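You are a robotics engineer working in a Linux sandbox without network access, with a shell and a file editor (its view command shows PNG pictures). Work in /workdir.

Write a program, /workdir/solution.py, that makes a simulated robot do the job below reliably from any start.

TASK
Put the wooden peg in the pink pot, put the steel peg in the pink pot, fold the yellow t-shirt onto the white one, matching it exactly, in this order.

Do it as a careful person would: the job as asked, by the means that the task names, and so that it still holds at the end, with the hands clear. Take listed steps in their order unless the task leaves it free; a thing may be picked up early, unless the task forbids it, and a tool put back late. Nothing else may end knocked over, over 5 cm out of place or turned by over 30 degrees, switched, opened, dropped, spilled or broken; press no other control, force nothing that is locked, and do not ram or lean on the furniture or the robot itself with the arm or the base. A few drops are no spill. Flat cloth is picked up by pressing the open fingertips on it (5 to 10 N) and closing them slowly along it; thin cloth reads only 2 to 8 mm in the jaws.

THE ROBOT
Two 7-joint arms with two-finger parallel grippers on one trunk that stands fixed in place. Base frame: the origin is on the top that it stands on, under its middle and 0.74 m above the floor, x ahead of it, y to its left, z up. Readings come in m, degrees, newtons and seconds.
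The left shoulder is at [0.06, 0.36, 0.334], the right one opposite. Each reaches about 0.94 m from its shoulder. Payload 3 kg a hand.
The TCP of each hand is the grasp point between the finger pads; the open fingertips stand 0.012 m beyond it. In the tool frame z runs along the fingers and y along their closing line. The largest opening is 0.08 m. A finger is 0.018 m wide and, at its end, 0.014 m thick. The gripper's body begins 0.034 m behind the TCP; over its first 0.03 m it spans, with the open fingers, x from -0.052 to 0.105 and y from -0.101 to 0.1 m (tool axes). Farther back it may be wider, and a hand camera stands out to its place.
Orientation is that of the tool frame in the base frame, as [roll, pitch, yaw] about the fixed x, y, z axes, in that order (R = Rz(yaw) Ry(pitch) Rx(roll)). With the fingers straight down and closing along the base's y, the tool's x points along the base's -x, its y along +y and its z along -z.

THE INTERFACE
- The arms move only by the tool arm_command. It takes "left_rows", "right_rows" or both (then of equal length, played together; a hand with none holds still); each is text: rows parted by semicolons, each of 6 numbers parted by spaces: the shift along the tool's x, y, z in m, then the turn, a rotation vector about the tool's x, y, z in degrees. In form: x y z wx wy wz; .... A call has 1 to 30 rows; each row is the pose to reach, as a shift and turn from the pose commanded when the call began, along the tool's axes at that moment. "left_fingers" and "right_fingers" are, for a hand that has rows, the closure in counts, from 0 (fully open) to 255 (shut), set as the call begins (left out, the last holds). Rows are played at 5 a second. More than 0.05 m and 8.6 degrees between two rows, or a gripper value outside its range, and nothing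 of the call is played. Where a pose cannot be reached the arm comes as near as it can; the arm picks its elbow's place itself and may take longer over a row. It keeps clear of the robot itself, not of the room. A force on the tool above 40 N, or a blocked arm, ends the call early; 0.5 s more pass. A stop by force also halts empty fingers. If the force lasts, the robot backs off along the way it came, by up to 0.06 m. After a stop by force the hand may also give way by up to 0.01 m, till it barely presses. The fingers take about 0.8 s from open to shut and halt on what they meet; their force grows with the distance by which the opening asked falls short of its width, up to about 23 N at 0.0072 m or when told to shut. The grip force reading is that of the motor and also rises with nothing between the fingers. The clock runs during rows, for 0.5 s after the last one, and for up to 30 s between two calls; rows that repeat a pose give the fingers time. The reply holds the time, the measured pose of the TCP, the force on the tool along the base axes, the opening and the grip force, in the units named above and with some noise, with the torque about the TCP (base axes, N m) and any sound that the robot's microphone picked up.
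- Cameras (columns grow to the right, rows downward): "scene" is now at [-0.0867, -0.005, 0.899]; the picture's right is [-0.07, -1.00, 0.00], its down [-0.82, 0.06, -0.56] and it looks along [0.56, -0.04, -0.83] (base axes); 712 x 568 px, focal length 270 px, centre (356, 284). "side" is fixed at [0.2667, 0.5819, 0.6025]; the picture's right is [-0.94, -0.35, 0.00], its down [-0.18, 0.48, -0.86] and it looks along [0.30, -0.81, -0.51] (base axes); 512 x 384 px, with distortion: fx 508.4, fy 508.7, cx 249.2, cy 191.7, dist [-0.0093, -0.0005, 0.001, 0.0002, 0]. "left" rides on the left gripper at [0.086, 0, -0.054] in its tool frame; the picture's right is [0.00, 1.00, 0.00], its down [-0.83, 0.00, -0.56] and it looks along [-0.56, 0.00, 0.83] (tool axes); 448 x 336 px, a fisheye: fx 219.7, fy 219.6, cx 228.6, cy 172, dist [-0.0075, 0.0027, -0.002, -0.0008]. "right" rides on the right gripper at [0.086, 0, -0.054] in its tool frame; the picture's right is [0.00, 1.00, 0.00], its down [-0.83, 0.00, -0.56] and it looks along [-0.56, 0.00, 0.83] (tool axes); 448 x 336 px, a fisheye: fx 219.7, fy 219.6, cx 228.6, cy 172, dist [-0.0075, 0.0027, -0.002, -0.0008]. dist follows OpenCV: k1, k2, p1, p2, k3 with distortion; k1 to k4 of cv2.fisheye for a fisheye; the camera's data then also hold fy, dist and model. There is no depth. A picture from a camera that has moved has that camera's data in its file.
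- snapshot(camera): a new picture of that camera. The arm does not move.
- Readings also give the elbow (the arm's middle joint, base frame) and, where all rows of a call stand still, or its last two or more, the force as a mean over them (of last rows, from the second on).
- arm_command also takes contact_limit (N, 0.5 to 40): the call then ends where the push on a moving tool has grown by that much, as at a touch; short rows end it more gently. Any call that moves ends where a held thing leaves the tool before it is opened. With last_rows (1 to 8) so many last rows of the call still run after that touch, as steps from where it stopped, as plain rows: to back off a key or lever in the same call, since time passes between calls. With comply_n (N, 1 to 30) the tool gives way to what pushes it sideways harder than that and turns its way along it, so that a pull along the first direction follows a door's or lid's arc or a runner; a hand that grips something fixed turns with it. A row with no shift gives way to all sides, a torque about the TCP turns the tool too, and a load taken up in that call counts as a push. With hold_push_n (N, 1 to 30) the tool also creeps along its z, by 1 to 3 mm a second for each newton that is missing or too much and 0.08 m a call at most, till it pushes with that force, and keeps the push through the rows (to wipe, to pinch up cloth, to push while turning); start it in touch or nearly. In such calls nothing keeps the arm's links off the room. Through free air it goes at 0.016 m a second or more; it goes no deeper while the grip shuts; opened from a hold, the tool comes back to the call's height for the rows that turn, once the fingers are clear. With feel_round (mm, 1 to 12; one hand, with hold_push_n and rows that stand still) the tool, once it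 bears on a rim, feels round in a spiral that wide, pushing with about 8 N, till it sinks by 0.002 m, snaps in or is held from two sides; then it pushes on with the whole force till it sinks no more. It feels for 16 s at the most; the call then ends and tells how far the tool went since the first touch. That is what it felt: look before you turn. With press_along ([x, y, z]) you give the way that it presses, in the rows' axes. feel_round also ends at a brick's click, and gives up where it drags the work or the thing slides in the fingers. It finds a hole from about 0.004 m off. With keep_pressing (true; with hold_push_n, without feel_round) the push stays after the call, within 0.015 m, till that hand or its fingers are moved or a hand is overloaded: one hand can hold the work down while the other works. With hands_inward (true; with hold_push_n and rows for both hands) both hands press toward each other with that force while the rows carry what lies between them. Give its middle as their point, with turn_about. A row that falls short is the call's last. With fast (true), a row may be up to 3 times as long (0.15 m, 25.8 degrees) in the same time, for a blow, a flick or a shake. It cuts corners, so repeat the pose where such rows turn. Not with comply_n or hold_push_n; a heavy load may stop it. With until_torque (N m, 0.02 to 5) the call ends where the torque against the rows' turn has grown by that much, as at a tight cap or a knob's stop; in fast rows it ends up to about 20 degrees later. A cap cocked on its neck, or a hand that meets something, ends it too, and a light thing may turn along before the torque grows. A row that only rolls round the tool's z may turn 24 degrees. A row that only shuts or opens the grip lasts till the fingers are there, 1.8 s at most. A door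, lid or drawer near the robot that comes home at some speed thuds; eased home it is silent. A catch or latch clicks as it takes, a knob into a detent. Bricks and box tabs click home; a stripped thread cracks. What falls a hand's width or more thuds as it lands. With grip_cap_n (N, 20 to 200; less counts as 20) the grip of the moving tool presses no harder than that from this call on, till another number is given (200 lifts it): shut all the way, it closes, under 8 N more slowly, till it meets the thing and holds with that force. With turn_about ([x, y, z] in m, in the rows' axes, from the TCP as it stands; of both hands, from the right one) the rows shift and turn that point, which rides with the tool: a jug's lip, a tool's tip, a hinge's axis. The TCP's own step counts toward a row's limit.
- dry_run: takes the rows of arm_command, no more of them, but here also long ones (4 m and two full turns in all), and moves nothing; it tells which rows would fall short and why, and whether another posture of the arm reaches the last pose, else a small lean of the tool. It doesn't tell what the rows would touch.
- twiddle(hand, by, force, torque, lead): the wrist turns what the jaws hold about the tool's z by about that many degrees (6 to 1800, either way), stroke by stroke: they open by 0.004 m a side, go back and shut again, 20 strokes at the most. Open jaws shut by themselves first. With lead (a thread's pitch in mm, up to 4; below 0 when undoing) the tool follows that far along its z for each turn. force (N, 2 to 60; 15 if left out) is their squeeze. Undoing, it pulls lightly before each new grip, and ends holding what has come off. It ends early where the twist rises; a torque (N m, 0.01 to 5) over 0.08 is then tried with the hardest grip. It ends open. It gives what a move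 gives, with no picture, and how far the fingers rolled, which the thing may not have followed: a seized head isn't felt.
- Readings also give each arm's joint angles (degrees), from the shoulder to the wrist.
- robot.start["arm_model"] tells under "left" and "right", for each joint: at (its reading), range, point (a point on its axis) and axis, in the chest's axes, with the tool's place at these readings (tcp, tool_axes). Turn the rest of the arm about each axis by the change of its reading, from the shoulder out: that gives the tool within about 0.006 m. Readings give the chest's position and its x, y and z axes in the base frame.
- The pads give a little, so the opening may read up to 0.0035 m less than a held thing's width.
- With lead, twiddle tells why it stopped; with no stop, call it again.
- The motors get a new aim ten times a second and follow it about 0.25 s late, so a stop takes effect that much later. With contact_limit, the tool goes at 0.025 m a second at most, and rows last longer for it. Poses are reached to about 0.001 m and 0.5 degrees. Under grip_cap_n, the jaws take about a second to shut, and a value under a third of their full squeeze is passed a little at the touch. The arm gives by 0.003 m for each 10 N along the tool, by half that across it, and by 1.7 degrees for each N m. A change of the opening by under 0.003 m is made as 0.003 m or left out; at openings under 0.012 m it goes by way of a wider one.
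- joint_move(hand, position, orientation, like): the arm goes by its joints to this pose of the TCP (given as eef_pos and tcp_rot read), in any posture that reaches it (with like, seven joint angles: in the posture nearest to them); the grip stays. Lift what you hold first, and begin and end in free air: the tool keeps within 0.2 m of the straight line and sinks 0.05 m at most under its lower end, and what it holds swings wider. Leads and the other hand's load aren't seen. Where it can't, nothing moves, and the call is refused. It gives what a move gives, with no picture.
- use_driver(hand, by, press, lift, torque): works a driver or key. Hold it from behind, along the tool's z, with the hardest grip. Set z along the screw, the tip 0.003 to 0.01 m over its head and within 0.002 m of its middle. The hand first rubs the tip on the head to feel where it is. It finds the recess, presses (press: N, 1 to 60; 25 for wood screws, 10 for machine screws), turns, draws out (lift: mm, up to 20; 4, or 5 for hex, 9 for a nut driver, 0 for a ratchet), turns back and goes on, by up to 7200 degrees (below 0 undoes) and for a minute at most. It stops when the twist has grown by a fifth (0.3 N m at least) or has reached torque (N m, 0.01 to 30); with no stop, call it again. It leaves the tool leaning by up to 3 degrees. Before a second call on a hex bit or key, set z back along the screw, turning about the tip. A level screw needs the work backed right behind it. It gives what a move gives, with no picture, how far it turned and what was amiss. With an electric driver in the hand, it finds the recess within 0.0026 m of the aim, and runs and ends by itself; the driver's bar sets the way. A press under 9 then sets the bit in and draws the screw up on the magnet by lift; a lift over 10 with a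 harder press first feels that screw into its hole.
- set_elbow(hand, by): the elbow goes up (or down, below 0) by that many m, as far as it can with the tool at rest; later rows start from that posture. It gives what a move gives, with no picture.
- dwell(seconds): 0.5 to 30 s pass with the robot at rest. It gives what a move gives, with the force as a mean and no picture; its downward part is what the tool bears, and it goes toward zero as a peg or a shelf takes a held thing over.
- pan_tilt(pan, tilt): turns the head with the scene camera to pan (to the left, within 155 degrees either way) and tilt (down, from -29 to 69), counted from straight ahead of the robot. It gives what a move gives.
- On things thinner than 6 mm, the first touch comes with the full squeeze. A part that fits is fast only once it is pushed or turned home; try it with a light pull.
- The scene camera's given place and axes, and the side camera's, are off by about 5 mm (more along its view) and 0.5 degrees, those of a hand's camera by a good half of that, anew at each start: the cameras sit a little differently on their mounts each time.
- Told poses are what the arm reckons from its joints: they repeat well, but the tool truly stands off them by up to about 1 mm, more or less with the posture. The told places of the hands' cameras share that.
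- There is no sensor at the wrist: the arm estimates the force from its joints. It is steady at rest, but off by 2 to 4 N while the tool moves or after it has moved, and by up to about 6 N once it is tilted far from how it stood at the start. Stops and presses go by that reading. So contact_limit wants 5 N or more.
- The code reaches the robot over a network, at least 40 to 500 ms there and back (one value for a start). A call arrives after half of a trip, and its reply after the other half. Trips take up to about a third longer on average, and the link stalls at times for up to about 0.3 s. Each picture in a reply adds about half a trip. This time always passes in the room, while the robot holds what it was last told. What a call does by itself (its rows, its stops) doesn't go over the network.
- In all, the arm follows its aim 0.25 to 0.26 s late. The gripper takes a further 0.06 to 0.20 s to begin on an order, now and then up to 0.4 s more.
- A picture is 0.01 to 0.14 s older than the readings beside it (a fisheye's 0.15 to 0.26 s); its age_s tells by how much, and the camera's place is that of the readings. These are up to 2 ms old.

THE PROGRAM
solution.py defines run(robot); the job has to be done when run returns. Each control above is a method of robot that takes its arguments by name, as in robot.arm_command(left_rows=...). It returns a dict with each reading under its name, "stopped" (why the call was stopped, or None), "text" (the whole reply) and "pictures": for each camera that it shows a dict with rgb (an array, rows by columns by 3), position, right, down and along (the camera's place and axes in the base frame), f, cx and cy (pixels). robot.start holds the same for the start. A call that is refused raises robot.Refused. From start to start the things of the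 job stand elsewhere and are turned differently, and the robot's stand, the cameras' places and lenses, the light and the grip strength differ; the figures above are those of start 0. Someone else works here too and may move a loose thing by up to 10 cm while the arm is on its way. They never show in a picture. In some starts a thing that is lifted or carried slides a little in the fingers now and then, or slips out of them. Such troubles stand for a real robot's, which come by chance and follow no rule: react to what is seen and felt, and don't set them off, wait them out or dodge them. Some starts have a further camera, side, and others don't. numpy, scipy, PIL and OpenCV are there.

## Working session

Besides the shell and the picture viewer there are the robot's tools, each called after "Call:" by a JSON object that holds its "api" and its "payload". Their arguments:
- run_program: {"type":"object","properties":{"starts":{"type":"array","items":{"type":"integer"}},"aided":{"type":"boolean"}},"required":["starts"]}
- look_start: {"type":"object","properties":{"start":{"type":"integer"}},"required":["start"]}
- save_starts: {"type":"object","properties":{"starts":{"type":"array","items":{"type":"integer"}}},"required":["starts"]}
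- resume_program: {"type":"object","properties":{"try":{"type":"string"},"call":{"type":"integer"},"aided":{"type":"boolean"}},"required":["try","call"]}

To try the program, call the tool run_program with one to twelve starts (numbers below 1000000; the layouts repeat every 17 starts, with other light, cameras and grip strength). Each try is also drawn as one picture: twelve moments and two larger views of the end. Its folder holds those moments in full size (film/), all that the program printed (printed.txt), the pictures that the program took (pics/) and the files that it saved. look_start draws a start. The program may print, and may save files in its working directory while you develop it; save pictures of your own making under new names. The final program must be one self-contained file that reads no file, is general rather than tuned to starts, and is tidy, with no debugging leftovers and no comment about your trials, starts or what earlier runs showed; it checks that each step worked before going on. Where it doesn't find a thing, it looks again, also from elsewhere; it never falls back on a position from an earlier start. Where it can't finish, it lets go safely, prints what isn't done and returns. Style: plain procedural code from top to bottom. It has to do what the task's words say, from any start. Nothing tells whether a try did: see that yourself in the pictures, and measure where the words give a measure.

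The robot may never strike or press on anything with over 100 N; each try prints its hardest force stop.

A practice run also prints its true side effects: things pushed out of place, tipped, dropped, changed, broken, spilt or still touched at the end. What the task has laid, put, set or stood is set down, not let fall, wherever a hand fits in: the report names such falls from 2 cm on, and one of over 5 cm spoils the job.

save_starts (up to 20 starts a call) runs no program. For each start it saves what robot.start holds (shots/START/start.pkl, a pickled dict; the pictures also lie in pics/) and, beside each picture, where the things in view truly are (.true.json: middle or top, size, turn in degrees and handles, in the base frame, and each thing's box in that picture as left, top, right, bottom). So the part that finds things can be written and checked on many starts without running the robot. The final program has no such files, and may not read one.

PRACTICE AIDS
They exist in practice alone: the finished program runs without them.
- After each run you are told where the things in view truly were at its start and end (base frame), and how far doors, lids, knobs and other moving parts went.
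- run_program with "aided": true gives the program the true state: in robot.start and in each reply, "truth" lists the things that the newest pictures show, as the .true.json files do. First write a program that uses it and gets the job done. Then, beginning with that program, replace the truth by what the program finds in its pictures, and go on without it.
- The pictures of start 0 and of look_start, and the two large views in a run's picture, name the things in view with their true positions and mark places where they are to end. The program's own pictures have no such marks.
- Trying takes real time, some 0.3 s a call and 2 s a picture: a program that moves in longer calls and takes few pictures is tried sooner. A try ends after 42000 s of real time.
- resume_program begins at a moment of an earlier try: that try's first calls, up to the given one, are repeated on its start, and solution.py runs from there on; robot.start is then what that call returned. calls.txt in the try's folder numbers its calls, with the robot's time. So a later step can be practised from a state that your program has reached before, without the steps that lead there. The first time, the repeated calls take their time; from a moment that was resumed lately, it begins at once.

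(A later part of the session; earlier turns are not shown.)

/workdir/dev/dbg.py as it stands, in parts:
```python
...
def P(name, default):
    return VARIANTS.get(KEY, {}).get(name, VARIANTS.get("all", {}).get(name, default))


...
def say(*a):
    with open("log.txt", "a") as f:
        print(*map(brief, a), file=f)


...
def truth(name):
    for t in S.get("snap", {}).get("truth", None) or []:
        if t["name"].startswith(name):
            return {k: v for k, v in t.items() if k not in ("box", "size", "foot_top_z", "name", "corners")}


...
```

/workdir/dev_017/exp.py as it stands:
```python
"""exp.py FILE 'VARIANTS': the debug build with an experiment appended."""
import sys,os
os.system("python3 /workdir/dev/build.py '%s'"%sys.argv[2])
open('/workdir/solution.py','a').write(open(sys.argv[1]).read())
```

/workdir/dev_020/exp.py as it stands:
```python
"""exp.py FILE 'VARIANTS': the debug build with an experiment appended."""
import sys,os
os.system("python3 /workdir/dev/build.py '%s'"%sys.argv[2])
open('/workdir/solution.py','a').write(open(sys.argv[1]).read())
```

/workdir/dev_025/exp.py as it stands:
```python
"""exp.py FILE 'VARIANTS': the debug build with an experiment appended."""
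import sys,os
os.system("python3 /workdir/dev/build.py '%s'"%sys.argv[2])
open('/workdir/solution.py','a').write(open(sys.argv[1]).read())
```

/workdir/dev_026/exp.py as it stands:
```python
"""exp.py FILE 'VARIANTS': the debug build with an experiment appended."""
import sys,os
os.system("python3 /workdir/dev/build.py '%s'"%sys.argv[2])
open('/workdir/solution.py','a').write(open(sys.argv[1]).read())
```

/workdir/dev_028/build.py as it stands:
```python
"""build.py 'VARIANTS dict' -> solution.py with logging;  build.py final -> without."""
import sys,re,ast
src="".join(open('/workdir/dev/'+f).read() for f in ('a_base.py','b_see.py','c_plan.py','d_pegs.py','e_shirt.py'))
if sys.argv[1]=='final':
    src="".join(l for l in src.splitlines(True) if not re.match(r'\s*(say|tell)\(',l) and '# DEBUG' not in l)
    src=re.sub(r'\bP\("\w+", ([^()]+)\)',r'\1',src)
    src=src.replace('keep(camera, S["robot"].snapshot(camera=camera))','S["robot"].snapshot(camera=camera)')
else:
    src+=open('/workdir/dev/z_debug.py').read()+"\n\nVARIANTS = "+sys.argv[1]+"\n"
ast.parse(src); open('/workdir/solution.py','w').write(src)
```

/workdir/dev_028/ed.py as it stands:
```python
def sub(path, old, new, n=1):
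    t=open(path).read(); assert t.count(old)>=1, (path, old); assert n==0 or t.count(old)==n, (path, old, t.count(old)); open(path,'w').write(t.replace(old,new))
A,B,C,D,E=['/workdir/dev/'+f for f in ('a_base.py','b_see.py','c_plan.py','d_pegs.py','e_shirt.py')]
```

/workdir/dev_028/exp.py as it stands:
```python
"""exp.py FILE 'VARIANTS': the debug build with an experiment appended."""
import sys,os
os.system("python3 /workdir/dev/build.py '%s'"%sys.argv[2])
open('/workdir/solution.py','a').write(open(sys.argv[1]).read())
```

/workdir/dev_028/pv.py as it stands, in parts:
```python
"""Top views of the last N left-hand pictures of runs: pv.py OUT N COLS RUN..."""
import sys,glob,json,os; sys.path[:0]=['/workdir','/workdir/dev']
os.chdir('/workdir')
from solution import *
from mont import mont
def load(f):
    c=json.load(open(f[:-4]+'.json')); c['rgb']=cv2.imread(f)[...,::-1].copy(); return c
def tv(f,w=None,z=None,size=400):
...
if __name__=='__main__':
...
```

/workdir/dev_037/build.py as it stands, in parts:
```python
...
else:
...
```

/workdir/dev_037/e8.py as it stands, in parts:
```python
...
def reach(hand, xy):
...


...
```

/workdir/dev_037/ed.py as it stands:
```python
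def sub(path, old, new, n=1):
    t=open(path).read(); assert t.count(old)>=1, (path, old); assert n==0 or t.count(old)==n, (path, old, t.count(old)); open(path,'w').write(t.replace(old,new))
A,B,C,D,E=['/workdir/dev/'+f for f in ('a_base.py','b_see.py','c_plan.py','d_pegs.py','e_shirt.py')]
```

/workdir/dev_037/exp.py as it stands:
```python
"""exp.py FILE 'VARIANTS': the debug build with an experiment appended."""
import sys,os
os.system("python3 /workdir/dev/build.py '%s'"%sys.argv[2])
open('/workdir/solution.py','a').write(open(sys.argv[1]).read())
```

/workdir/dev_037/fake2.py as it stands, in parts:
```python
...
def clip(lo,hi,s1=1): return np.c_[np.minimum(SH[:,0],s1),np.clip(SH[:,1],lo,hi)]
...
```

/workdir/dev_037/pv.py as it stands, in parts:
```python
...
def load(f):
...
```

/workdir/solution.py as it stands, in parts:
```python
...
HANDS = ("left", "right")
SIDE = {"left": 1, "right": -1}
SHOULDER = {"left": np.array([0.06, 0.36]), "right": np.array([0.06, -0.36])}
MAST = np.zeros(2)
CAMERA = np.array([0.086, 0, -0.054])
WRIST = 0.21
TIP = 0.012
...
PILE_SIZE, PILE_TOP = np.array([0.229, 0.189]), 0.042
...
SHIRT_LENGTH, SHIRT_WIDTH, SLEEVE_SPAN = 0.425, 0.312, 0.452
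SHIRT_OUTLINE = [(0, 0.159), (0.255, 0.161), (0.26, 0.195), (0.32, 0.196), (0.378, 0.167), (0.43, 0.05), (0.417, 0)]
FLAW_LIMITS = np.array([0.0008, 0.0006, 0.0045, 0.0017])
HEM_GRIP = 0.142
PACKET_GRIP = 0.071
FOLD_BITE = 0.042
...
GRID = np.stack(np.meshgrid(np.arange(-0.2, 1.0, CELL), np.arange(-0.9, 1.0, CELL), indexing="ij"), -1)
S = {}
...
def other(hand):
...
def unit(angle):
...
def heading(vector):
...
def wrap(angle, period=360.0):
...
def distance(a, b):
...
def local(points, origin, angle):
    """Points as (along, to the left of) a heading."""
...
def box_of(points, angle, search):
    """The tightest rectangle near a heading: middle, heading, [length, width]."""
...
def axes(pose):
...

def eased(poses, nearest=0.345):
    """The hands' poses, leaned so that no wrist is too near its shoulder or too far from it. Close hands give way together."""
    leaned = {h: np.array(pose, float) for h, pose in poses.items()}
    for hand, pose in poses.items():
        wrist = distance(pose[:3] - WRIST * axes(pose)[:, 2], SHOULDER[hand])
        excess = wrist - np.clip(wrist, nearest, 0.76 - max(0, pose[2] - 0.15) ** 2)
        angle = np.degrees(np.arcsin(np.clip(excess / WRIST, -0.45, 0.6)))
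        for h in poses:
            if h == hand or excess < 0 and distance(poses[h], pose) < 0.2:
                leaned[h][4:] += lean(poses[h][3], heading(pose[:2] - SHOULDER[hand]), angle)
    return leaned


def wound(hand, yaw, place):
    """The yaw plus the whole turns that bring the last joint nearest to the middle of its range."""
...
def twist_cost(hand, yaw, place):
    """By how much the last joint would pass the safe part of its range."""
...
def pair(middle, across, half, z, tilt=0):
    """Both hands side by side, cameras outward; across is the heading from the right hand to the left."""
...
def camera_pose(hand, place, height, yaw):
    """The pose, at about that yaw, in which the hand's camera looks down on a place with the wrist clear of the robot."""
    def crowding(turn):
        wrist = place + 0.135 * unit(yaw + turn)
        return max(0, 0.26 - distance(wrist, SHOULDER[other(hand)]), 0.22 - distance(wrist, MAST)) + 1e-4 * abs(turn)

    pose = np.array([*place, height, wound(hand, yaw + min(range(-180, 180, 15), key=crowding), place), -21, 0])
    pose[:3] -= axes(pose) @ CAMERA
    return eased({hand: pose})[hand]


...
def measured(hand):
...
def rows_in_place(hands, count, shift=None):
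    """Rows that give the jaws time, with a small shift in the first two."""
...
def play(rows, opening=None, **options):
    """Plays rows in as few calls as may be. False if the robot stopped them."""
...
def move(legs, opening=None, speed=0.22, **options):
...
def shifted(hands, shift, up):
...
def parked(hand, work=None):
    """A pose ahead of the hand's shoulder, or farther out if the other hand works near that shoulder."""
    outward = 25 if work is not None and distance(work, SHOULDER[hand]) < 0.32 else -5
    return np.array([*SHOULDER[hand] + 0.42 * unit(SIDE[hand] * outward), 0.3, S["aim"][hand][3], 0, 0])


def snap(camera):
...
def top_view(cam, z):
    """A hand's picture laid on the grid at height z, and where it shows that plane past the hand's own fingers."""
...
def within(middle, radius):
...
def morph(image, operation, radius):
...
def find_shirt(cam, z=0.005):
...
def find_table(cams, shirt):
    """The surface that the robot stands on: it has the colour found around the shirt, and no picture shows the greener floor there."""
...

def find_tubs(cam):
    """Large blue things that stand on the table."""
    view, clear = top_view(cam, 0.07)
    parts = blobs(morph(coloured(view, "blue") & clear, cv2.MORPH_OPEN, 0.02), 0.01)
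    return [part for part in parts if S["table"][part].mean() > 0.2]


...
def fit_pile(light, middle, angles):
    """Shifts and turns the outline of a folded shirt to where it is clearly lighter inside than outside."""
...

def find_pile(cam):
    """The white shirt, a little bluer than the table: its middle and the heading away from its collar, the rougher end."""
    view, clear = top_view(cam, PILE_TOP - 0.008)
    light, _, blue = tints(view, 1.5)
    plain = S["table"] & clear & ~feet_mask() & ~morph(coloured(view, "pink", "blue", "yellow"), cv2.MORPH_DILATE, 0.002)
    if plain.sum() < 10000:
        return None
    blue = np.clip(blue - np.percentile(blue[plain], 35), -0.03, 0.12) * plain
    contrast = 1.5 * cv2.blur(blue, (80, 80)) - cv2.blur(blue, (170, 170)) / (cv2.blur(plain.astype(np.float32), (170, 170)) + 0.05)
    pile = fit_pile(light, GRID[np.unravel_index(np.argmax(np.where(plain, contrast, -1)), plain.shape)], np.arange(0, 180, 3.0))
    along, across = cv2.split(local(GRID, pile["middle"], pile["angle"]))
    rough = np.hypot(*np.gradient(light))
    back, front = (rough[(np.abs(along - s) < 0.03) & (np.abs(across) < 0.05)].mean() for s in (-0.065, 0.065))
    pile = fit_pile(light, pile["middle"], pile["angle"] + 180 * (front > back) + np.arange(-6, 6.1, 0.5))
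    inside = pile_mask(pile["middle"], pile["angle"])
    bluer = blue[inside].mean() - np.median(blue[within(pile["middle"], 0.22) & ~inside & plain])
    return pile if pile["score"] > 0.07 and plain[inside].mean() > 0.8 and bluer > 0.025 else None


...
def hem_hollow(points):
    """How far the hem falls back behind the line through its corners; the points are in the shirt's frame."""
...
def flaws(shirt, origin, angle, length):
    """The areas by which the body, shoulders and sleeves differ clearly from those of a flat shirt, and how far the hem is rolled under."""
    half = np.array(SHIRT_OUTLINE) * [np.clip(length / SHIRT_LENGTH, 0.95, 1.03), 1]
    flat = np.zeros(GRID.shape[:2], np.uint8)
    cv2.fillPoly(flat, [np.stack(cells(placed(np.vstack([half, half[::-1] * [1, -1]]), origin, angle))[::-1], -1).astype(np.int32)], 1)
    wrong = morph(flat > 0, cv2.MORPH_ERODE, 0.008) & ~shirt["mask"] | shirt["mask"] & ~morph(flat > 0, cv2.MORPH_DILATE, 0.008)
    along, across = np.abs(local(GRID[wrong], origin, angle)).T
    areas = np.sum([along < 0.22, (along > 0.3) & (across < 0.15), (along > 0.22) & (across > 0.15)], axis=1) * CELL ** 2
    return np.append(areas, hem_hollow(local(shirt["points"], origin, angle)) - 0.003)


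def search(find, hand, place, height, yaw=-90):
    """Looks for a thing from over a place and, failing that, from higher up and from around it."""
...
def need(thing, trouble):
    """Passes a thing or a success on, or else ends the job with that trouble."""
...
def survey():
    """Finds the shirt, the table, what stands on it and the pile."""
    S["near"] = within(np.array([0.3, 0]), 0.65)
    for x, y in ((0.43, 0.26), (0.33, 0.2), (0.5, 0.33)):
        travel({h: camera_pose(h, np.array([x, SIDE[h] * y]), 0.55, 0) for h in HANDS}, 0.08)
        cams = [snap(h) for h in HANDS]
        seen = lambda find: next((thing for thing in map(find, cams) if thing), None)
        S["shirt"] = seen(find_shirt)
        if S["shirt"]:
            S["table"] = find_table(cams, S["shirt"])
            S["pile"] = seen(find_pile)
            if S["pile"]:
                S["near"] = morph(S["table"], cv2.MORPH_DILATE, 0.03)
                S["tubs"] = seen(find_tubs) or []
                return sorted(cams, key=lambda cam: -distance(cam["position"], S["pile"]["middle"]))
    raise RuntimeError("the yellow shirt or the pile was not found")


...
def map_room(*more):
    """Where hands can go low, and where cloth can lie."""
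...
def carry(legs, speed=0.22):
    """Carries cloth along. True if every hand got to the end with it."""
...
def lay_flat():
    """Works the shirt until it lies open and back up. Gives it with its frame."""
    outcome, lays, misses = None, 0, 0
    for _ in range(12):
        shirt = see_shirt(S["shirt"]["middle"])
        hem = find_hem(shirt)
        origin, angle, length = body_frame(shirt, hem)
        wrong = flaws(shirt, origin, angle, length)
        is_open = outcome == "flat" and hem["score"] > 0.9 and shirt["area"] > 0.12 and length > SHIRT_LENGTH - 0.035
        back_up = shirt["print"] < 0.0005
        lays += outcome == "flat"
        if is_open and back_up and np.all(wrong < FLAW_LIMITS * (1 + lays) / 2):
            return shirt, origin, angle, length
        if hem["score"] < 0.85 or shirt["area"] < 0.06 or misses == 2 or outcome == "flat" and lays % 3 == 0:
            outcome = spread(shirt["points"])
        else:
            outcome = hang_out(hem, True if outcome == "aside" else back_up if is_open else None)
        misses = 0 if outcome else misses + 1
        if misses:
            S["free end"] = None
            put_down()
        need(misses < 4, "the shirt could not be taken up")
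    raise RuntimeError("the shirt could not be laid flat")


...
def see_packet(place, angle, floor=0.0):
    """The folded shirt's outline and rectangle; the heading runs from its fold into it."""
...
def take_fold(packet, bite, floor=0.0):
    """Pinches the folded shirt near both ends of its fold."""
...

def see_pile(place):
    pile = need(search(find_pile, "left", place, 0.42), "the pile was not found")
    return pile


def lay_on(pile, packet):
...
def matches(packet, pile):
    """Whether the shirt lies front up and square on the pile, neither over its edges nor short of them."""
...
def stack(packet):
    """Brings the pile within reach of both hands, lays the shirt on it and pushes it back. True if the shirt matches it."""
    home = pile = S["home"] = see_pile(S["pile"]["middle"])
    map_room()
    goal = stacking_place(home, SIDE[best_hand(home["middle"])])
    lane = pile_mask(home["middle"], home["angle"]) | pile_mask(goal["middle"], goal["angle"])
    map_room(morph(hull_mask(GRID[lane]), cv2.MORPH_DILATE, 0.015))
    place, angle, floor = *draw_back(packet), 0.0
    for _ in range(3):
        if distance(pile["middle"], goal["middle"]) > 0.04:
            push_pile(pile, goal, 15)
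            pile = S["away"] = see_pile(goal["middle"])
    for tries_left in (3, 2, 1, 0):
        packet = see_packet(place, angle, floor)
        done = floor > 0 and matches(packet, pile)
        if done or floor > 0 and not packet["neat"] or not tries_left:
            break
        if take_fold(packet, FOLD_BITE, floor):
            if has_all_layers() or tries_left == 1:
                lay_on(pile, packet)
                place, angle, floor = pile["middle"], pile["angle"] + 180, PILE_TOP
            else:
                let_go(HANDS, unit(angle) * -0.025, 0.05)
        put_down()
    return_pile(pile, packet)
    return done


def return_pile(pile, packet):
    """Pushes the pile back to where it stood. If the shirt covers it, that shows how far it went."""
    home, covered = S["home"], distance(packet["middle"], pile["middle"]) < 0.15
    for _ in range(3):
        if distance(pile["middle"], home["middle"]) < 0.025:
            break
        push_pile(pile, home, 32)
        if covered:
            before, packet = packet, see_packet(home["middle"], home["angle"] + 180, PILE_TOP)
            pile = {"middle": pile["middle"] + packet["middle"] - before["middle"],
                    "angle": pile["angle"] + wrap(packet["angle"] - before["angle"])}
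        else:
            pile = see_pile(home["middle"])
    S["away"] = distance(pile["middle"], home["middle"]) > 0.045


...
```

View /workdir/v/m.png

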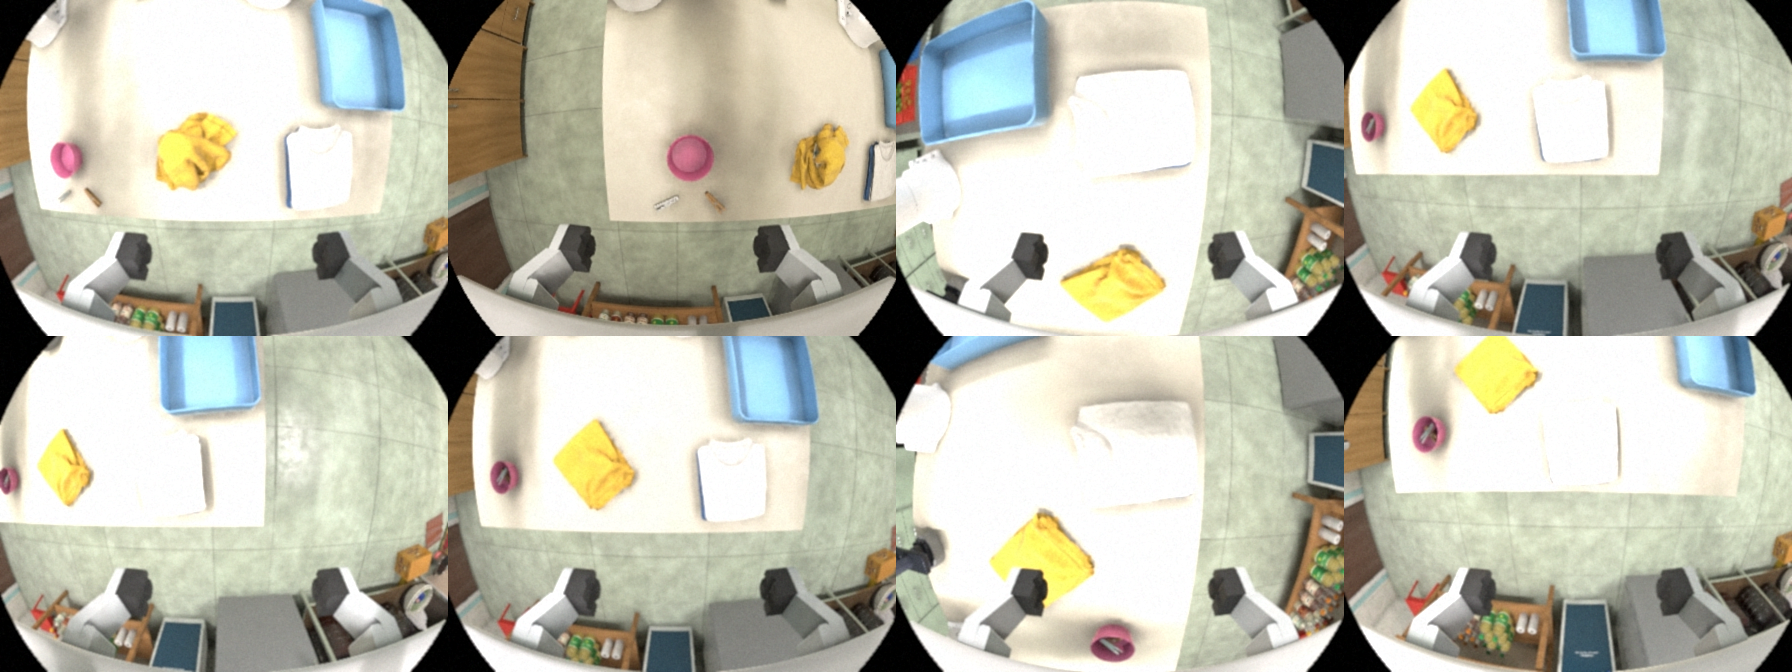

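```bash
cd /workdir; cat > /tmp/e.py <<'EOF'
exec(open('/workdir/dev/ed.py').read())
# reach of the camera, parking
sub(A,'''def eased(poses, nearest=0.345):
    """The hands' poses, leaned so that no wrist is too near its shoulder or too far from it. Close hands give way together."""
    leaned = {h: np.array(pose, float) for h, pose in poses.items()}
    for hand, pose in poses.items():
        wrist = distance(pose[:3] - WRIST * axes(pose)[:, 2], SHOULDER[hand])
        excess = wrist - np.clip(wrist, nearest, 0.76 - max(0, pose[2] - 0.15) ** 2)
''','''def overreach(hand, pose, nearest=0.345):
    """By how much the wrist is too far from its shoulder or, below zero, too near it."""
    wrist = distance(pose[:3] - WRIST * axes(pose)[:, 2], SHOULDER[hand])
    return wrist - np.clip(wrist, nearest, 0.76 - max(0, pose[2] - 0.15) ** 2)


def eased(poses, nearest=0.345):
    """The hands' poses, leaned so that their wrists are within reach. Close hands give way together."""
    leaned = {h: np.array(pose, float) for h, pose in poses.items()}
    for hand, pose in poses.items():
        excess = overreach(hand, pose, nearest)
''')
sub(A,'''    pose[:3] -= axes(pose) @ CAMERA
''','''    pose[:3] -= axes(pose) @ CAMERA
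    pose[:2] -= unit(heading(pose[:2] - SHOULDER[hand])) * max(0, overreach(hand, pose) - 0.05)
''')
sub(A,'''    """A pose ahead of the hand's shoulder, or farther out if the other hand works near that shoulder."""
    outward = 25 if work is not None and distance(work, SHOULDER[hand]) < 0.32 else -5
''','''    """A pose ahead of the hand's shoulder, or farther out if the other hand works near that shoulder or ahead of it."""
    outward = -5 if work is None else 25 if distance(work, SHOULDER[hand]) < 0.32 else 55 if SIDE[hand] * work[1] > 0.16 else -5
''')
# glare
sub(B,'''def find_tubs(cam):''','''def glare(cam):
    """The share of the table that a picture shows too bright to tell white cloth from it."""
    view, clear = top_view(cam, 0.0)
    return (view[clear & S["table"]].max(-1) > 251).mean()


def find_tubs(cam):''')
sub(B,'''def find_pile(cam):
    """The white shirt, a little bluer than the table: its middle and the heading away from its collar, the rougher end."""
''','''def find_pile(cam, about=None):
    """The white shirt, a little bluer than the table: its middle and the heading away from its collar.
    Unless that heading is roughly known, the collar is taken to be the rougher end."""
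''')
sub(B,'''    pile = fit_pile(light, pile["middle"], pile["angle"] + 180 * (front > back) + np.arange(-6, 6.1, 0.5))
''','''    backward = front > back if about is None else abs(wrap(pile["angle"] - about)) > 90
    pile = fit_pile(light, pile["middle"], pile["angle"] + 180 * backward + np.arange(-6, 6.1, 0.5))
''')
sub(B,'''((0.43, 0.26), (0.33, 0.2), (0.5, 0.33))''','''((0.43, 0.26), (0.38, 0.16), (0.5, 0.33))''')
sub(B,'''    """Finds the shirt, the table, what stands on it and the pile."""''','''    """Finds the shirt, the table, what stands on it and the pile, and picks the hand whose camera shows white cloth."""''')
sub(B,'''                S["tubs"] = seen(find_tubs) or []
''','''                S["tubs"] = seen(find_tubs) or []
                S["eye"] = "right" if glare(cams[0]) > glare(cams[1]) + 0.2 else "left"
                say("   glare", [glare(cam) for cam in cams])
''')
sub(E,'''def see_pile(place):
    pile = need(search(find_pile, "left", place, 0.42), "the pile was not found")
    say("   pile", pile, truth("folded white"), truth("folded blue"))
    return pile
''','''def see_pile(place, about=None):
    return need(search(lambda cam: find_pile(cam, about), S["eye"], place, 0.42), "the pile was not found")
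''')
sub(E,'''see_pile(goal["middle"])''','''see_pile(goal["middle"], goal["angle"])
            say("   pile", pile, truth("folded white"), truth("folded blue"))''')
sub(E,'''pile = see_pile(home["middle"])''','''pile = see_pile(home["middle"], home["angle"])''')
# flat lay
sub(A,'FLAW_LIMITS = np.array([0.0008, 0.0006, 0.0045, 0.0017])','FLAW_LIMITS = np.array([0.0008, 0.0006, 0.0045, 0.0017, 0.009])')
sub(B,'''    """The areas by which the body, shoulders and sleeves differ clearly from those of a flat shirt, and how far the hem is rolled under."""''',
'''    """The areas by which the body, shoulders and sleeves differ clearly from those of a flat shirt,
    how far the hem is rolled under, and how much length is lost in wrinkles."""''')
sub(B,'''    return np.append(areas, hem_hollow(local(shirt["points"], origin, angle)) - 0.003)''','''    return np.array([*areas, hem_hollow(local(shirt["points"], origin, angle)) - 0.003, SHIRT_LENGTH - length])''')
sub(E,'''    """Works the shirt until it lies open and back up. Gives it with its frame."""
    outcome, lays, misses = None, 0, 0
''','''    """Works the shirt until it lies open and back up. Gives it with its frame.
    Small flaws are let pass the more often it was laid, or if it can't be taken up again."""
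    outcome, laid, lays, misses = None, False, 0, 0
''')
sub(E,'''        is_open = outcome == "flat" and hem["score"] > 0.9 and shirt["area"] > 0.12 and length > SHIRT_LENGTH - 0.035
        back_up = shirt["print"] < 0.0005
        lays += outcome == "flat"
        if is_open and back_up and np.all(wrong < FLAW_LIMITS * (1 + lays) / 2):
''','''        laid, lays = outcome == "flat" or laid and not outcome, lays + (outcome == "flat")
        is_open = laid and hem["score"] > 0.9 and shirt["area"] > 0.12 and length > SHIRT_LENGTH - 0.035
        back_up = shirt["print"] < 0.0005
        cramped = min(distance(hem["corners"], SHOULDER[h]).min() for h in HANDS) < 0.28
        if is_open and back_up and np.all(wrong < FLAW_LIMITS * (4.5 if misses or cramped or lays > 2 else (1 + lays) / 2)):
''')
EOF
python3 /tmp/e.py; python3 dev/build.py '{}'; cat > dev/t34.py <<'EOF'
import sys,glob,os; sys.path[:0]=['/workdir','/workdir/dev']
from pv import *
import solution as M
M.say=lambda *a:None
for r in ['037_start303','037_start302','025_start245','037_start304','037_start295']+[os.path.basename(x) for x in glob.glob('runs/*_start4')[-1:]+glob.glob('runs/*_start209')]:
    fs=[f for f in sorted(glob.glob(f'runs/{r}/pics/*.png')) if not os.path.basename(f).startswith('000')][:2]
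    cams=[load(f) for f in fs]; S['near']=within(np.array([0.3,0]),0.65); sh=find_shirt(cams[0]) or find_shirt(cams[1])
    if not sh: print(r,'?'); continue
    S['table']=find_table(cams,sh); print(r,[os.path.basename(f) for f in fs],[round(glare(c),3) for c in cams])
S['aim']={'left':np.zeros(6),'right':np.zeros(6)}
for p in ((0.55,0.55),(0.54,0.25),(0.7,0.45)):
    q=camera_pose('right',np.array(p),0.42,-90); print(p,q.round(3),(q[:3]+axes(q)@CAMERA).round(3),parked('left',p).round(2))
EOF
python3 dev/t34.py; sed -n 108,116p runs/037_start295/calls.txt; ls runs/037_start295/pics | tail -12
```

```text
037_start303 ['002_left.png', '003_right.png'] [np.float64(0.689), np.float64(0.03)]
037_start302 ['002_left.png', '003_right.png'] [np.float64(0.0), np.float64(0.426)]
025_start245 ['002_left.png', '003_right.png'] [np.float64(0.281), np.float64(0.0)]
037_start304 ['002_left.png', '003_right.png'] [np.float64(0.0), np.float64(0.071)]
037_start295 ['002_left.png', '003_right.png'] [np.float64(0.0), np.float64(0.011)]
008_start4 ['027_left.png', '028_left.png'] [np.float64(0.0), np.float64(0.0)]
021_start209 ['002_left.png', '003_right.png'] [np.float64(0.0), np.float64(0.608)]
(0.55, 0.55) [  0.479   0.366   0.339 270.    -32.964   6.905] [0.473 0.409 0.431] [0.3 0.7 0.3 0.  0.  0. ]
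(0.54, 0.25) [ 5.40e-01  1.89e-01  3.39e-01  2.70e+02 -2.10e+01  0.00e+00] [0.54 0.25 0.42] [0.3 0.7 0.3 0.  0.  0. ]
(0.7, 0.45) [  0.599   0.271   0.339 270.    -31.527   8.995] [0.591 0.317 0.429] [0.3 0.7 0.3 0.  0.  0. ]
108 245.5 s snapshot
109 248.9 s arm_command
110 249.1 s snapshot
111 251.5 s arm_command
112 252.7 s joint_move
113 255.6 s arm_command
114 257.6 s arm_command
115 263.1 s arm_command
116 267.7 s arm_command
115_left.json
115_left.png
118_left.json
118_left.png
136_left.json
136_left.png
139_left.json
139_left.png
152_left.json
152_left.png
162_left.json
162_left.png
```

```bash
cd /workdir; cat > /tmp/e.py <<'EOF'
exec(open('/workdir/dev/ed.py').read())
sub(A,'''        wrist = place + 0.135 * unit(yaw + turn)
        return max(0, 0.26 - distance(wrist, SHOULDER[other(hand)]), 0.22 - distance(wrist, MAST)) + 1e-4 * abs(turn)
''','''        wrist, twist = place + 0.135 * unit(yaw + turn), twist_cost(hand, wound(hand, yaw + turn, place), place)
        return max(0, 0.26 - distance(wrist, SHOULDER[other(hand)]), 0.22 - distance(wrist, MAST), 1e-3 * twist) + 1e-4 * abs(turn)
''')
EOF
python3 /tmp/e.py; python3 dev/build.py '{}'; python3 dev/t34.py | tail -3
cat > dev/x7.py <<'EOF'


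import glob, json
PICS = {295: ("037", "139", "136")}


def old_pic(name):
    f = glob.glob("/workdir/runs/%s_start%d/pics/%s*.png" % (PICS[KEY][0], KEY, name))[0]
    c = json.load(open(f[:-4] + ".json")); c["rgb"] = cv2.imread(f)[..., ::-1].copy()
    return c


def restore(robot):
    S.update(robot=robot, reply=robot.start, moving=[], away=None, table=np.ones(GRID.shape[:2], bool))
    S["aim"], S["free end"] = {hand: measured(hand) for hand in HANDS}, None
    S["near"] = within(np.array([0.3, 0]), 0.65)
    cams = [old_pic("002"), old_pic("003")]
    seen = lambda find: next((thing for thing in map(find, cams) if thing), None)
    S["shirt"] = seen(find_shirt); S["table"] = find_table(cams, S["shirt"]); S["pile"] = seen(find_pile)
    S["near"] = morph(S["table"], cv2.MORPH_DILATE, 0.03); S["tubs"] = seen(find_tubs) or []; S["pot"] = seen(find_pot)
    map_room()


def both():
    if P("pics", True):
        [snap(h) for h in HANDS]


def lay_on(pile, packet):
    length, bite = packet["size"][0], P("bite", FOLD_BITE)
    hang, touch, end = length - bite + P("hang", 0.015), P("touch", -0.132), length / 2 - bite + P("end", 0.02)
    at = lambda s, z: pair(pile["middle"] + unit(pile["angle"]) * s, pile["angle"] + 90, PACKET_GRIP, PILE_TOP + TIP + z)
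    lift = [eased(shifted(HANDS, unit(packet["angle"]) * s, z)) for s, z in ((0.03, 0.1), (0.11, 0.21), (0.13, 0.27))]
    bulge = P("bulge", 0.014)
    down = [at(touch, hang), at((touch + end) / 2 + bulge, hang / 2 + bulge), at(end - 0.015, 0.035), at(end, P("low", 0.016))]
    both()
    carry(lift + [at(touch - 0.02, hang + 0.04)], 0.15)
    if P("pics", True):
        snap("scene"); both()
        if P("side", True):
            try:
                snap("side")
            except Exception:
                pass
    carry(down, 0.12)
    both()
    ahead = unit(pile["angle"])
    play(rows_in_place(HANDS, 3, {h: np.array([*ahead * P("give", 0.012), 0]) for h in HANDS}), P("open", 0.03))
    both()
    move([shifted(HANDS, ahead * P("wipe", 0.025), P("rise", 0.01))], speed=0.08)
    both()
    move([eased({h: [*pose[:2], pose[2] + 0.1, pose[3], 0, 0] for h, pose in S["aim"].items()})])


def run(robot):
    restore(robot)
    packet = find_shirt(old_pic(PICS[KEY][1]), 0.015)
    packet["middle"], packet["angle"], packet["size"] = box_of(packet["points"], 20, 25)
    pile = find_pile(old_pic(PICS[KEY][2]))
    say(packet, pile)
    travel = globals()["travel"]
    globals()["travel"] = lambda *a, **k: True
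    take_fold(packet, P("bite", FOLD_BITE))
    globals()["travel"] = travel
    lay_on(pile, packet)
    packet = see_packet(pile["middle"], pile["angle"] + 180, PILE_TOP)
    say(matches(packet, pile))
EOF
python3 dev/exp.py dev/x7.py '{}'; cat > /tmp/t.py <<'EOF'
import sys,os; os.makedirs('/tmp/x_start295',exist_ok=True); os.chdir('/tmp/x_start295'); sys.path.insert(0,'/workdir')
import solution as M, pickle, glob
class R: pass
r=R(); r.start=pickle.load(open(glob.glob('/workdir/shots/*/start.pkl')[0],'rb'))
M.restore(r); p=M.find_shirt(M.old_pic('139'),0.015); print(M.box_of(p['points'],20,25), M.find_pile(M.old_pic('136')))
EOF
python3 /tmp/t.py
```

```text
(0.55, 0.55) [  0.461   0.389   0.339 240.    -34.767  -0.434] [0.482 0.423 0.432] [0.3 0.7 0.3 0.  0.  0. ]
(0.54, 0.25) [ 5.10e-01  1.97e-01  3.39e-01  2.40e+02 -2.10e+01  0.00e+00] [0.54 0.25 0.42] [0.3 0.7 0.3 0.  0.  0. ]
(0.7, 0.45) [  0.592   0.301   0.339 240.    -34.614   2.115] [0.61  0.337 0.432] [0.3 0.7 0.3 0.  0.  0. ]
(array([ 0.35819343, -0.01886846]), np.float64(37.0), array([0.20171269, 0.17736946])) {'middle': array([0.554, 0.252]), 'angle': np.float64(3.5), 'score': np.float32(0.103759356)}
```

Call:
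{"api": "resume_program", "payload": {"try": "037_start295", "call": 112}}

```text
start 295: the program ran to its end; ended at 288 s after 23 calls; force stops 0; side effects: ws pile was pushed out of place; picture: runs/038_start295/film.png
truly, at the start (base frame, m): wooden peg middle [0.652, -0.125, 0.008], turned -101.0 degrees; pink pot middle [0.491, -0.21, 0.025], turned 76.0 degrees; steel peg middle [0.623, -0.309, 0.008], turned 17.0 degrees; yellow t-shirt middle [0.517, 0.161, 0.032], its own corners (two of the hem, then the upper outer ends) [[0.596, 0.165, 0.001], [0.524, 0.157, 0.001], [0.468, 0.259, 0.001], [0.572, 0.084, 0.001]], the middle of its top edge [0.433, 0.183, 0.005], 20% lying open
truly, at the end (base frame, m): wooden peg middle [0.492, -0.211, 0.012], turned -101.0 degrees; pink pot middle [0.491, -0.21, 0.025], turned 76.0 degrees; steel peg middle [0.493, -0.211, 0.028], turned -12.0 degrees; yellow t-shirt middle [0.574, 0.239, 0.055], its own corners (two of the hem, then the upper outer ends) [[0.49, 0.195, 0.048], [0.496, 0.287, 0.058], [0.539, 0.266, 0.05], [0.551, 0.185, 0.056]], the middle of its top edge [0.46, 0.2, 0.043], 28% lying open; folded white t-shirt middle [0.561, 0.247, 0.031], turned 92.0 degrees; folded blue t-shirt middle [0.56, 0.243, 0.01], turned 91.0 degrees
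```

```bash
cd /workdir; cat runs/038_start295/log.txt | cut -c1-250; ls runs/038_start295; cat > dev/sh.py <<'EOF'
import sys,glob,pickle,cv2,numpy as np
d=sys.argv[1]; cols=int(sys.argv[2]); ims=[]
for f in sorted(glob.glob(d+'/shot*.pkl')):
    im=pickle.load(open(f,'rb'))['cam']['rgb'][...,::-1].copy()
    if 'scene' in f: im=im[130:330,170:437]
    im=cv2.resize(im,(448,336),interpolation=cv2.INTER_CUBIC); cv2.putText(im,f[-14:-4],(4,18),0,0.6,(0,0,255),2); ims.append(im)
ims+=[0*ims[0]]*(-len(ims)%cols)
cv2.imwrite('/workdir/v/m.png',np.vstack([np.hstack(ims[i:i+cols]) for i in range(0,len(ims),cols)]))
EOF
python3 dev/sh.py runs/038_start295 4
```

```text
   fit {middle:[0.542 0.544] angle:4 score:0.123} 3 0.966 0.050
   fit {middle:[0.554 0.252] angle:4 score:0.104} 1.880 1.000 0.045
{middle:[0.358 -0.019] area:0.036 print:0.000 angle:37 size:[0.202 0.177]} {middle:[0.554 0.252] angle:4 score:0.104}
[pressed] t=258.4 real=2019 | l 0.244 -0.017 0.019 -53 0 0 F[0.1, 1.3, 10.7] w0.0632 | r 0.330 -0.128 0.020 127 0 -1 F[-2.6, 1.4, 11.2] w0.0626
   change [-0.0004 0.0008]
[shut] t=260.4 real=2083 | l 0.266 -0.001 0.019 -53 0 0 F[-1.8, -0.2, 8.8] w0.0065 | r 0.352 -0.111 0.021 127 0 -1 F[1.7, 2.9, 10.5] w0.0082
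#1#2[carried] t=266.1 real=2244 | l 0.398 0.313 0.269 -86 -0 -1 F[0.1, 0.0, 0.2] w0.0061 | r 0.406 0.172 0.269 94 0 1 F[1.7, 1.1, -0.8] w0.0078
#3#4#5#6[carried] t=272.0 real=2410 | l 0.629 0.326 0.070 -87 -0 -0 F[-0.9, -1.0, 0.5] w0.0061 | r 0.636 0.187 0.072 94 6 -7 F[-1.0, 2.2, 4.3] w0.0082
#7#8#9#10#11#12   unwind left [122 -25 -87 114 -42 85 -41] [37 0.400 -11 116 -20 74 -57]
#13see: area 0.0397 print 0.0017 None
[see] t=287.5 real=2600 | l 0.554 0.192 0.339 -90 -21 0 F[1.0, -0.4, 1.0] w0.0799 | r 0.478 -0.324 0.298 94 0 0 F[0.7, 0.8, 0.1] w0.0799
   packet [0.561 0.248] 188 [0.218 0.187] fill 0.977 True
   misfit [0.0040 -0.0030 -0.0010 0.013]
True
calls.txt
film
film.png
joints.txt
log.txt
pics
printed.txt
shot001_left.pkl
shot002_right.pkl
shot003_scene.pkl
shot004_left.pkl
shot005_right.pkl
shot006_side.pkl
shot007_left.pkl
shot008_right.pkl
shot009_left.pkl
shot010_right.pkl
shot011_left.pkl
shot012_right.pkl
shot013_left.pkl
solution.py
```

View /workdir/v/m.png

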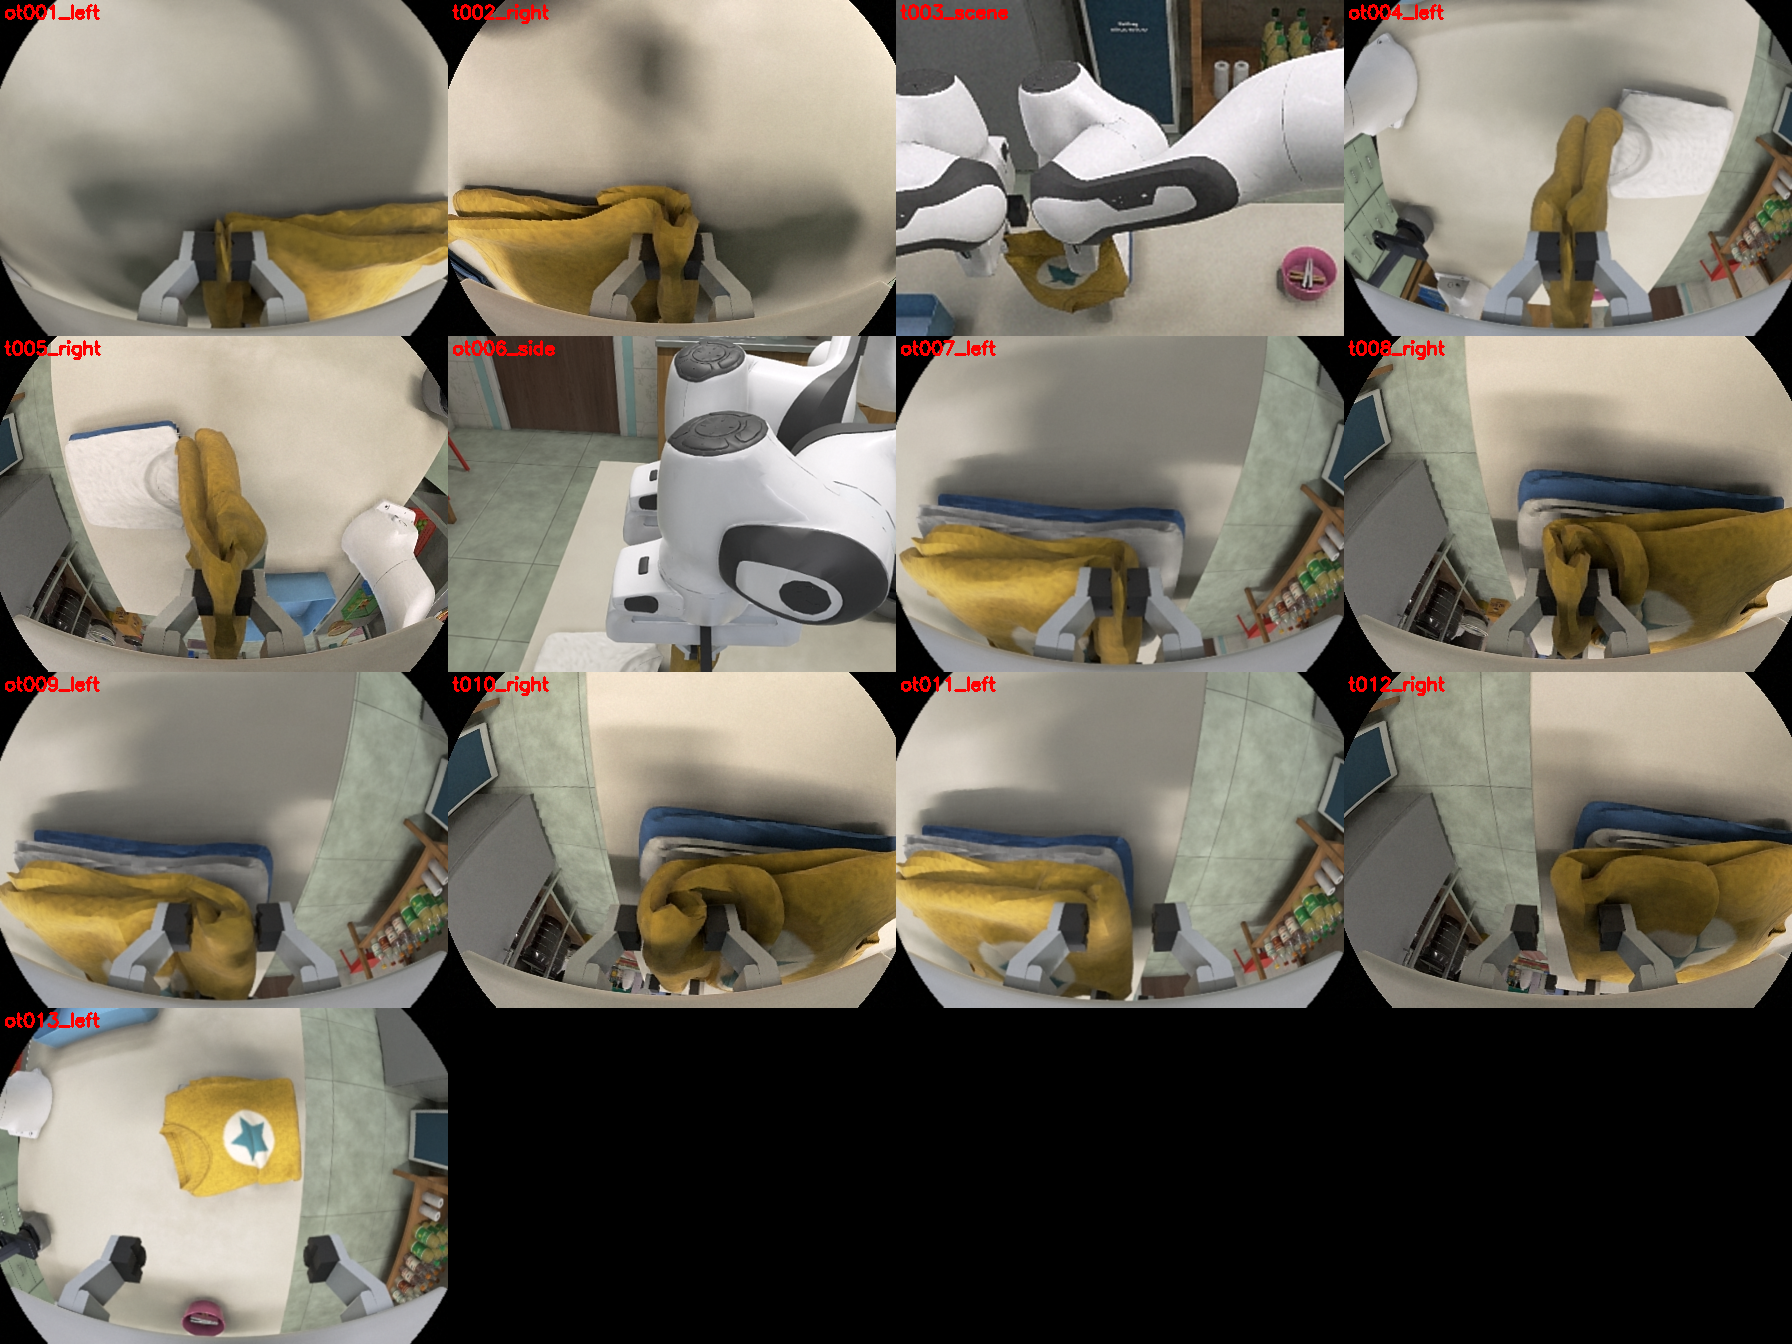

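```bash
cd /workdir; cat > dev/sh2.py <<'EOF'
import sys,glob,pickle,cv2,numpy as np
d=sys.argv[1]; cols=int(sys.argv[2]); ims=[]
for n in sys.argv[3:]:
    f=glob.glob(d+'/shot%03d*.pkl'%int(n))[0]
    im=pickle.load(open(f,'rb'))['cam']['rgb'][...,::-1].copy()
    im=im[170:300,200:330] if 'scene' in f else im[116:336,114:334]
    im=cv2.resize(im,(450,450),interpolation=cv2.INTER_CUBIC); im=(255*(im/255.)**0.7).astype(np.uint8); cv2.putText(im,f[-14:-4],(4,18),0,0.6,(0,0,255),2); ims.append(im)
ims+=[0*ims[0]]*(-len(ims)%cols)
cv2.imwrite('/workdir/v/m.png',np.vstack([np.hstack(ims[i:i+cols]) for i in range(0,len(ims),cols)]))
EOF
python3 dev/sh2.py runs/038_start295 4 1 2 4 5 7 8 3 12; grep -h "shut\]" runs/03[0-3]_start*/log.txt runs/029_start*/log.txt | grep -o "t=[0-9.]*\|w0.00[0-9]*" | paste - - - | tail -12
```

```text
t=237.2	w0.0067	w0.0070
t=237.1	w0.0059	w0.0056
t=238.5	w0.0070	w0.0070
t=238.5	w0.0070	w0.0070
t=237.1	w0.0063	w0.0030
```

View /workdir/v/m.png

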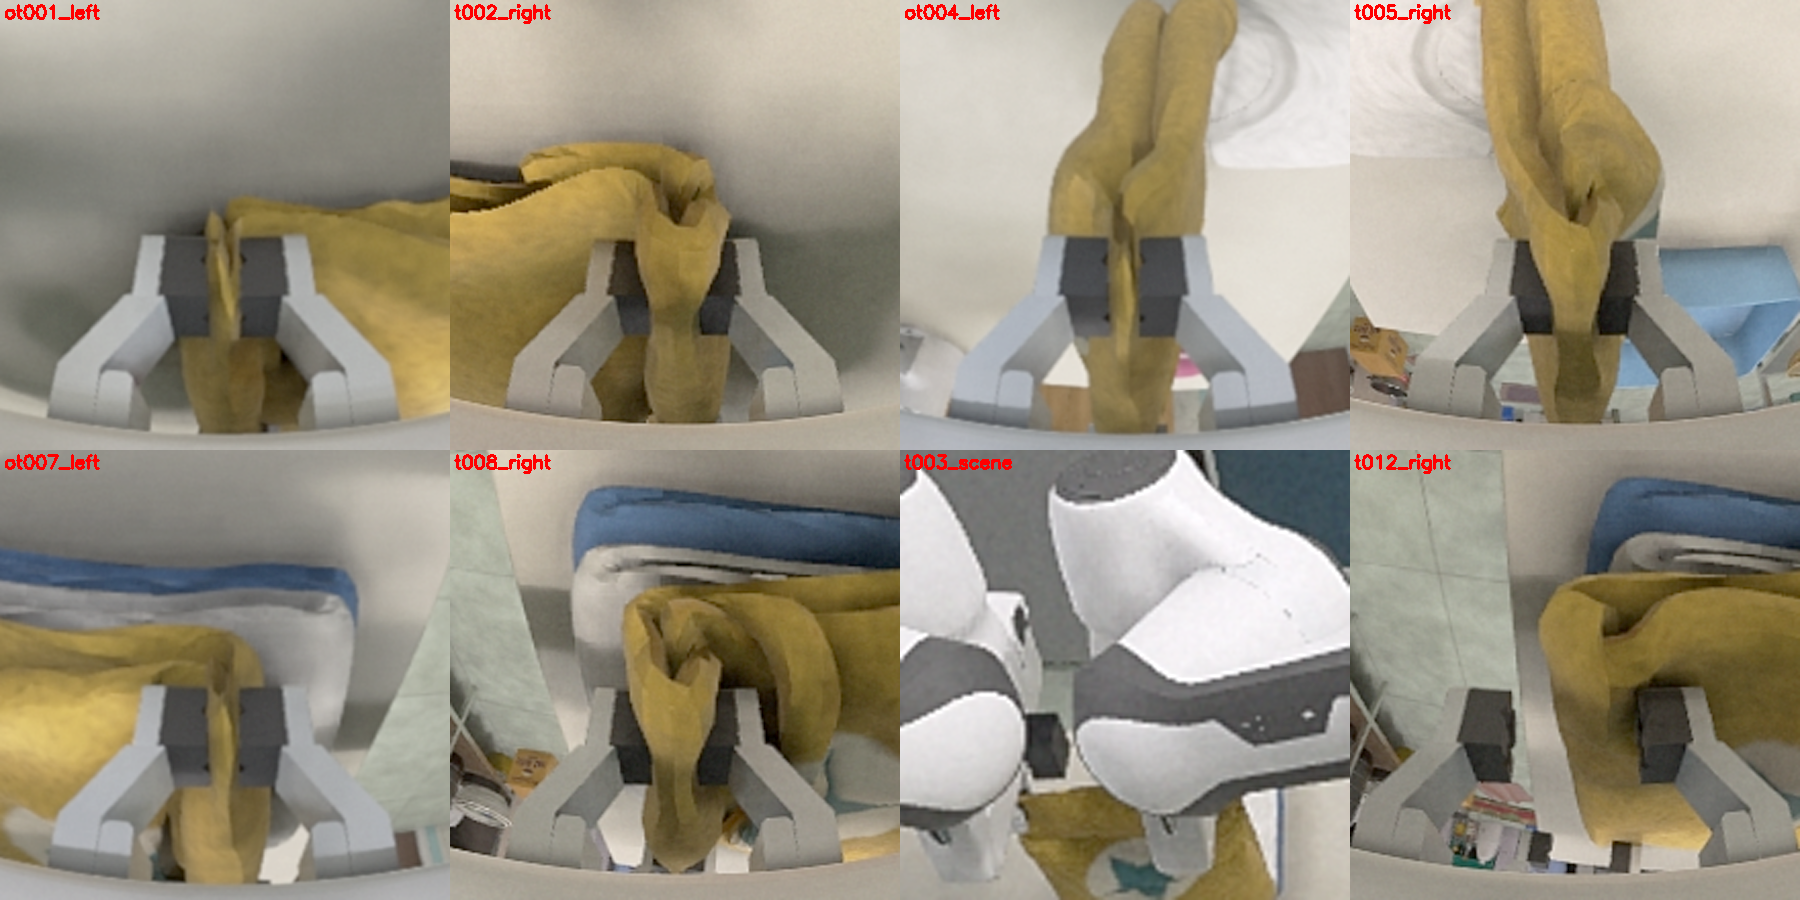

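```bash
cd /workdir; python3 dev/exp.py dev/x7.py '{"all":{"bite":0.033,"end":0.014,"side":False}}'
```

```text
(no output)
```

Call:
{"api": "resume_program", "payload": {"try": "037_start295", "call": 112}}

```text
start 295: the program ran to its end; ended at 287 s after 22 calls; force stops 0; side effects: ws pile was pushed out of place; picture: runs/039_start295/film.png
truly, at the start (base frame, m): wooden peg middle [0.652, -0.125, 0.008], turned -101.0 degrees; pink pot middle [0.491, -0.21, 0.025], turned 76.0 degrees; steel peg middle [0.623, -0.309, 0.008], turned 17.0 degrees; yellow t-shirt middle [0.517, 0.161, 0.032], its own corners (two of the hem, then the upper outer ends) [[0.596, 0.165, 0.001], [0.524, 0.157, 0.001], [0.468, 0.259, 0.001], [0.572, 0.084, 0.001]], the middle of its top edge [0.433, 0.183, 0.005], 20% lying open
truly, at the end (base frame, m): wooden peg middle [0.492, -0.211, 0.012], turned -101.0 degrees; pink pot middle [0.491, -0.21, 0.025], turned 76.0 degrees; steel peg middle [0.493, -0.211, 0.028], turned -12.0 degrees; yellow t-shirt middle [0.566, 0.242, 0.055], its own corners (two of the hem, then the upper outer ends) [[0.481, 0.198, 0.053], [0.489, 0.279, 0.056], [0.537, 0.262, 0.053], [0.539, 0.189, 0.059]], the middle of its top edge [0.448, 0.212, 0.041], 29% lying open; folded white t-shirt middle [0.559, 0.247, 0.031], turned 92.0 degrees; folded blue t-shirt middle [0.559, 0.243, 0.01], turned 91.0 degrees
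```

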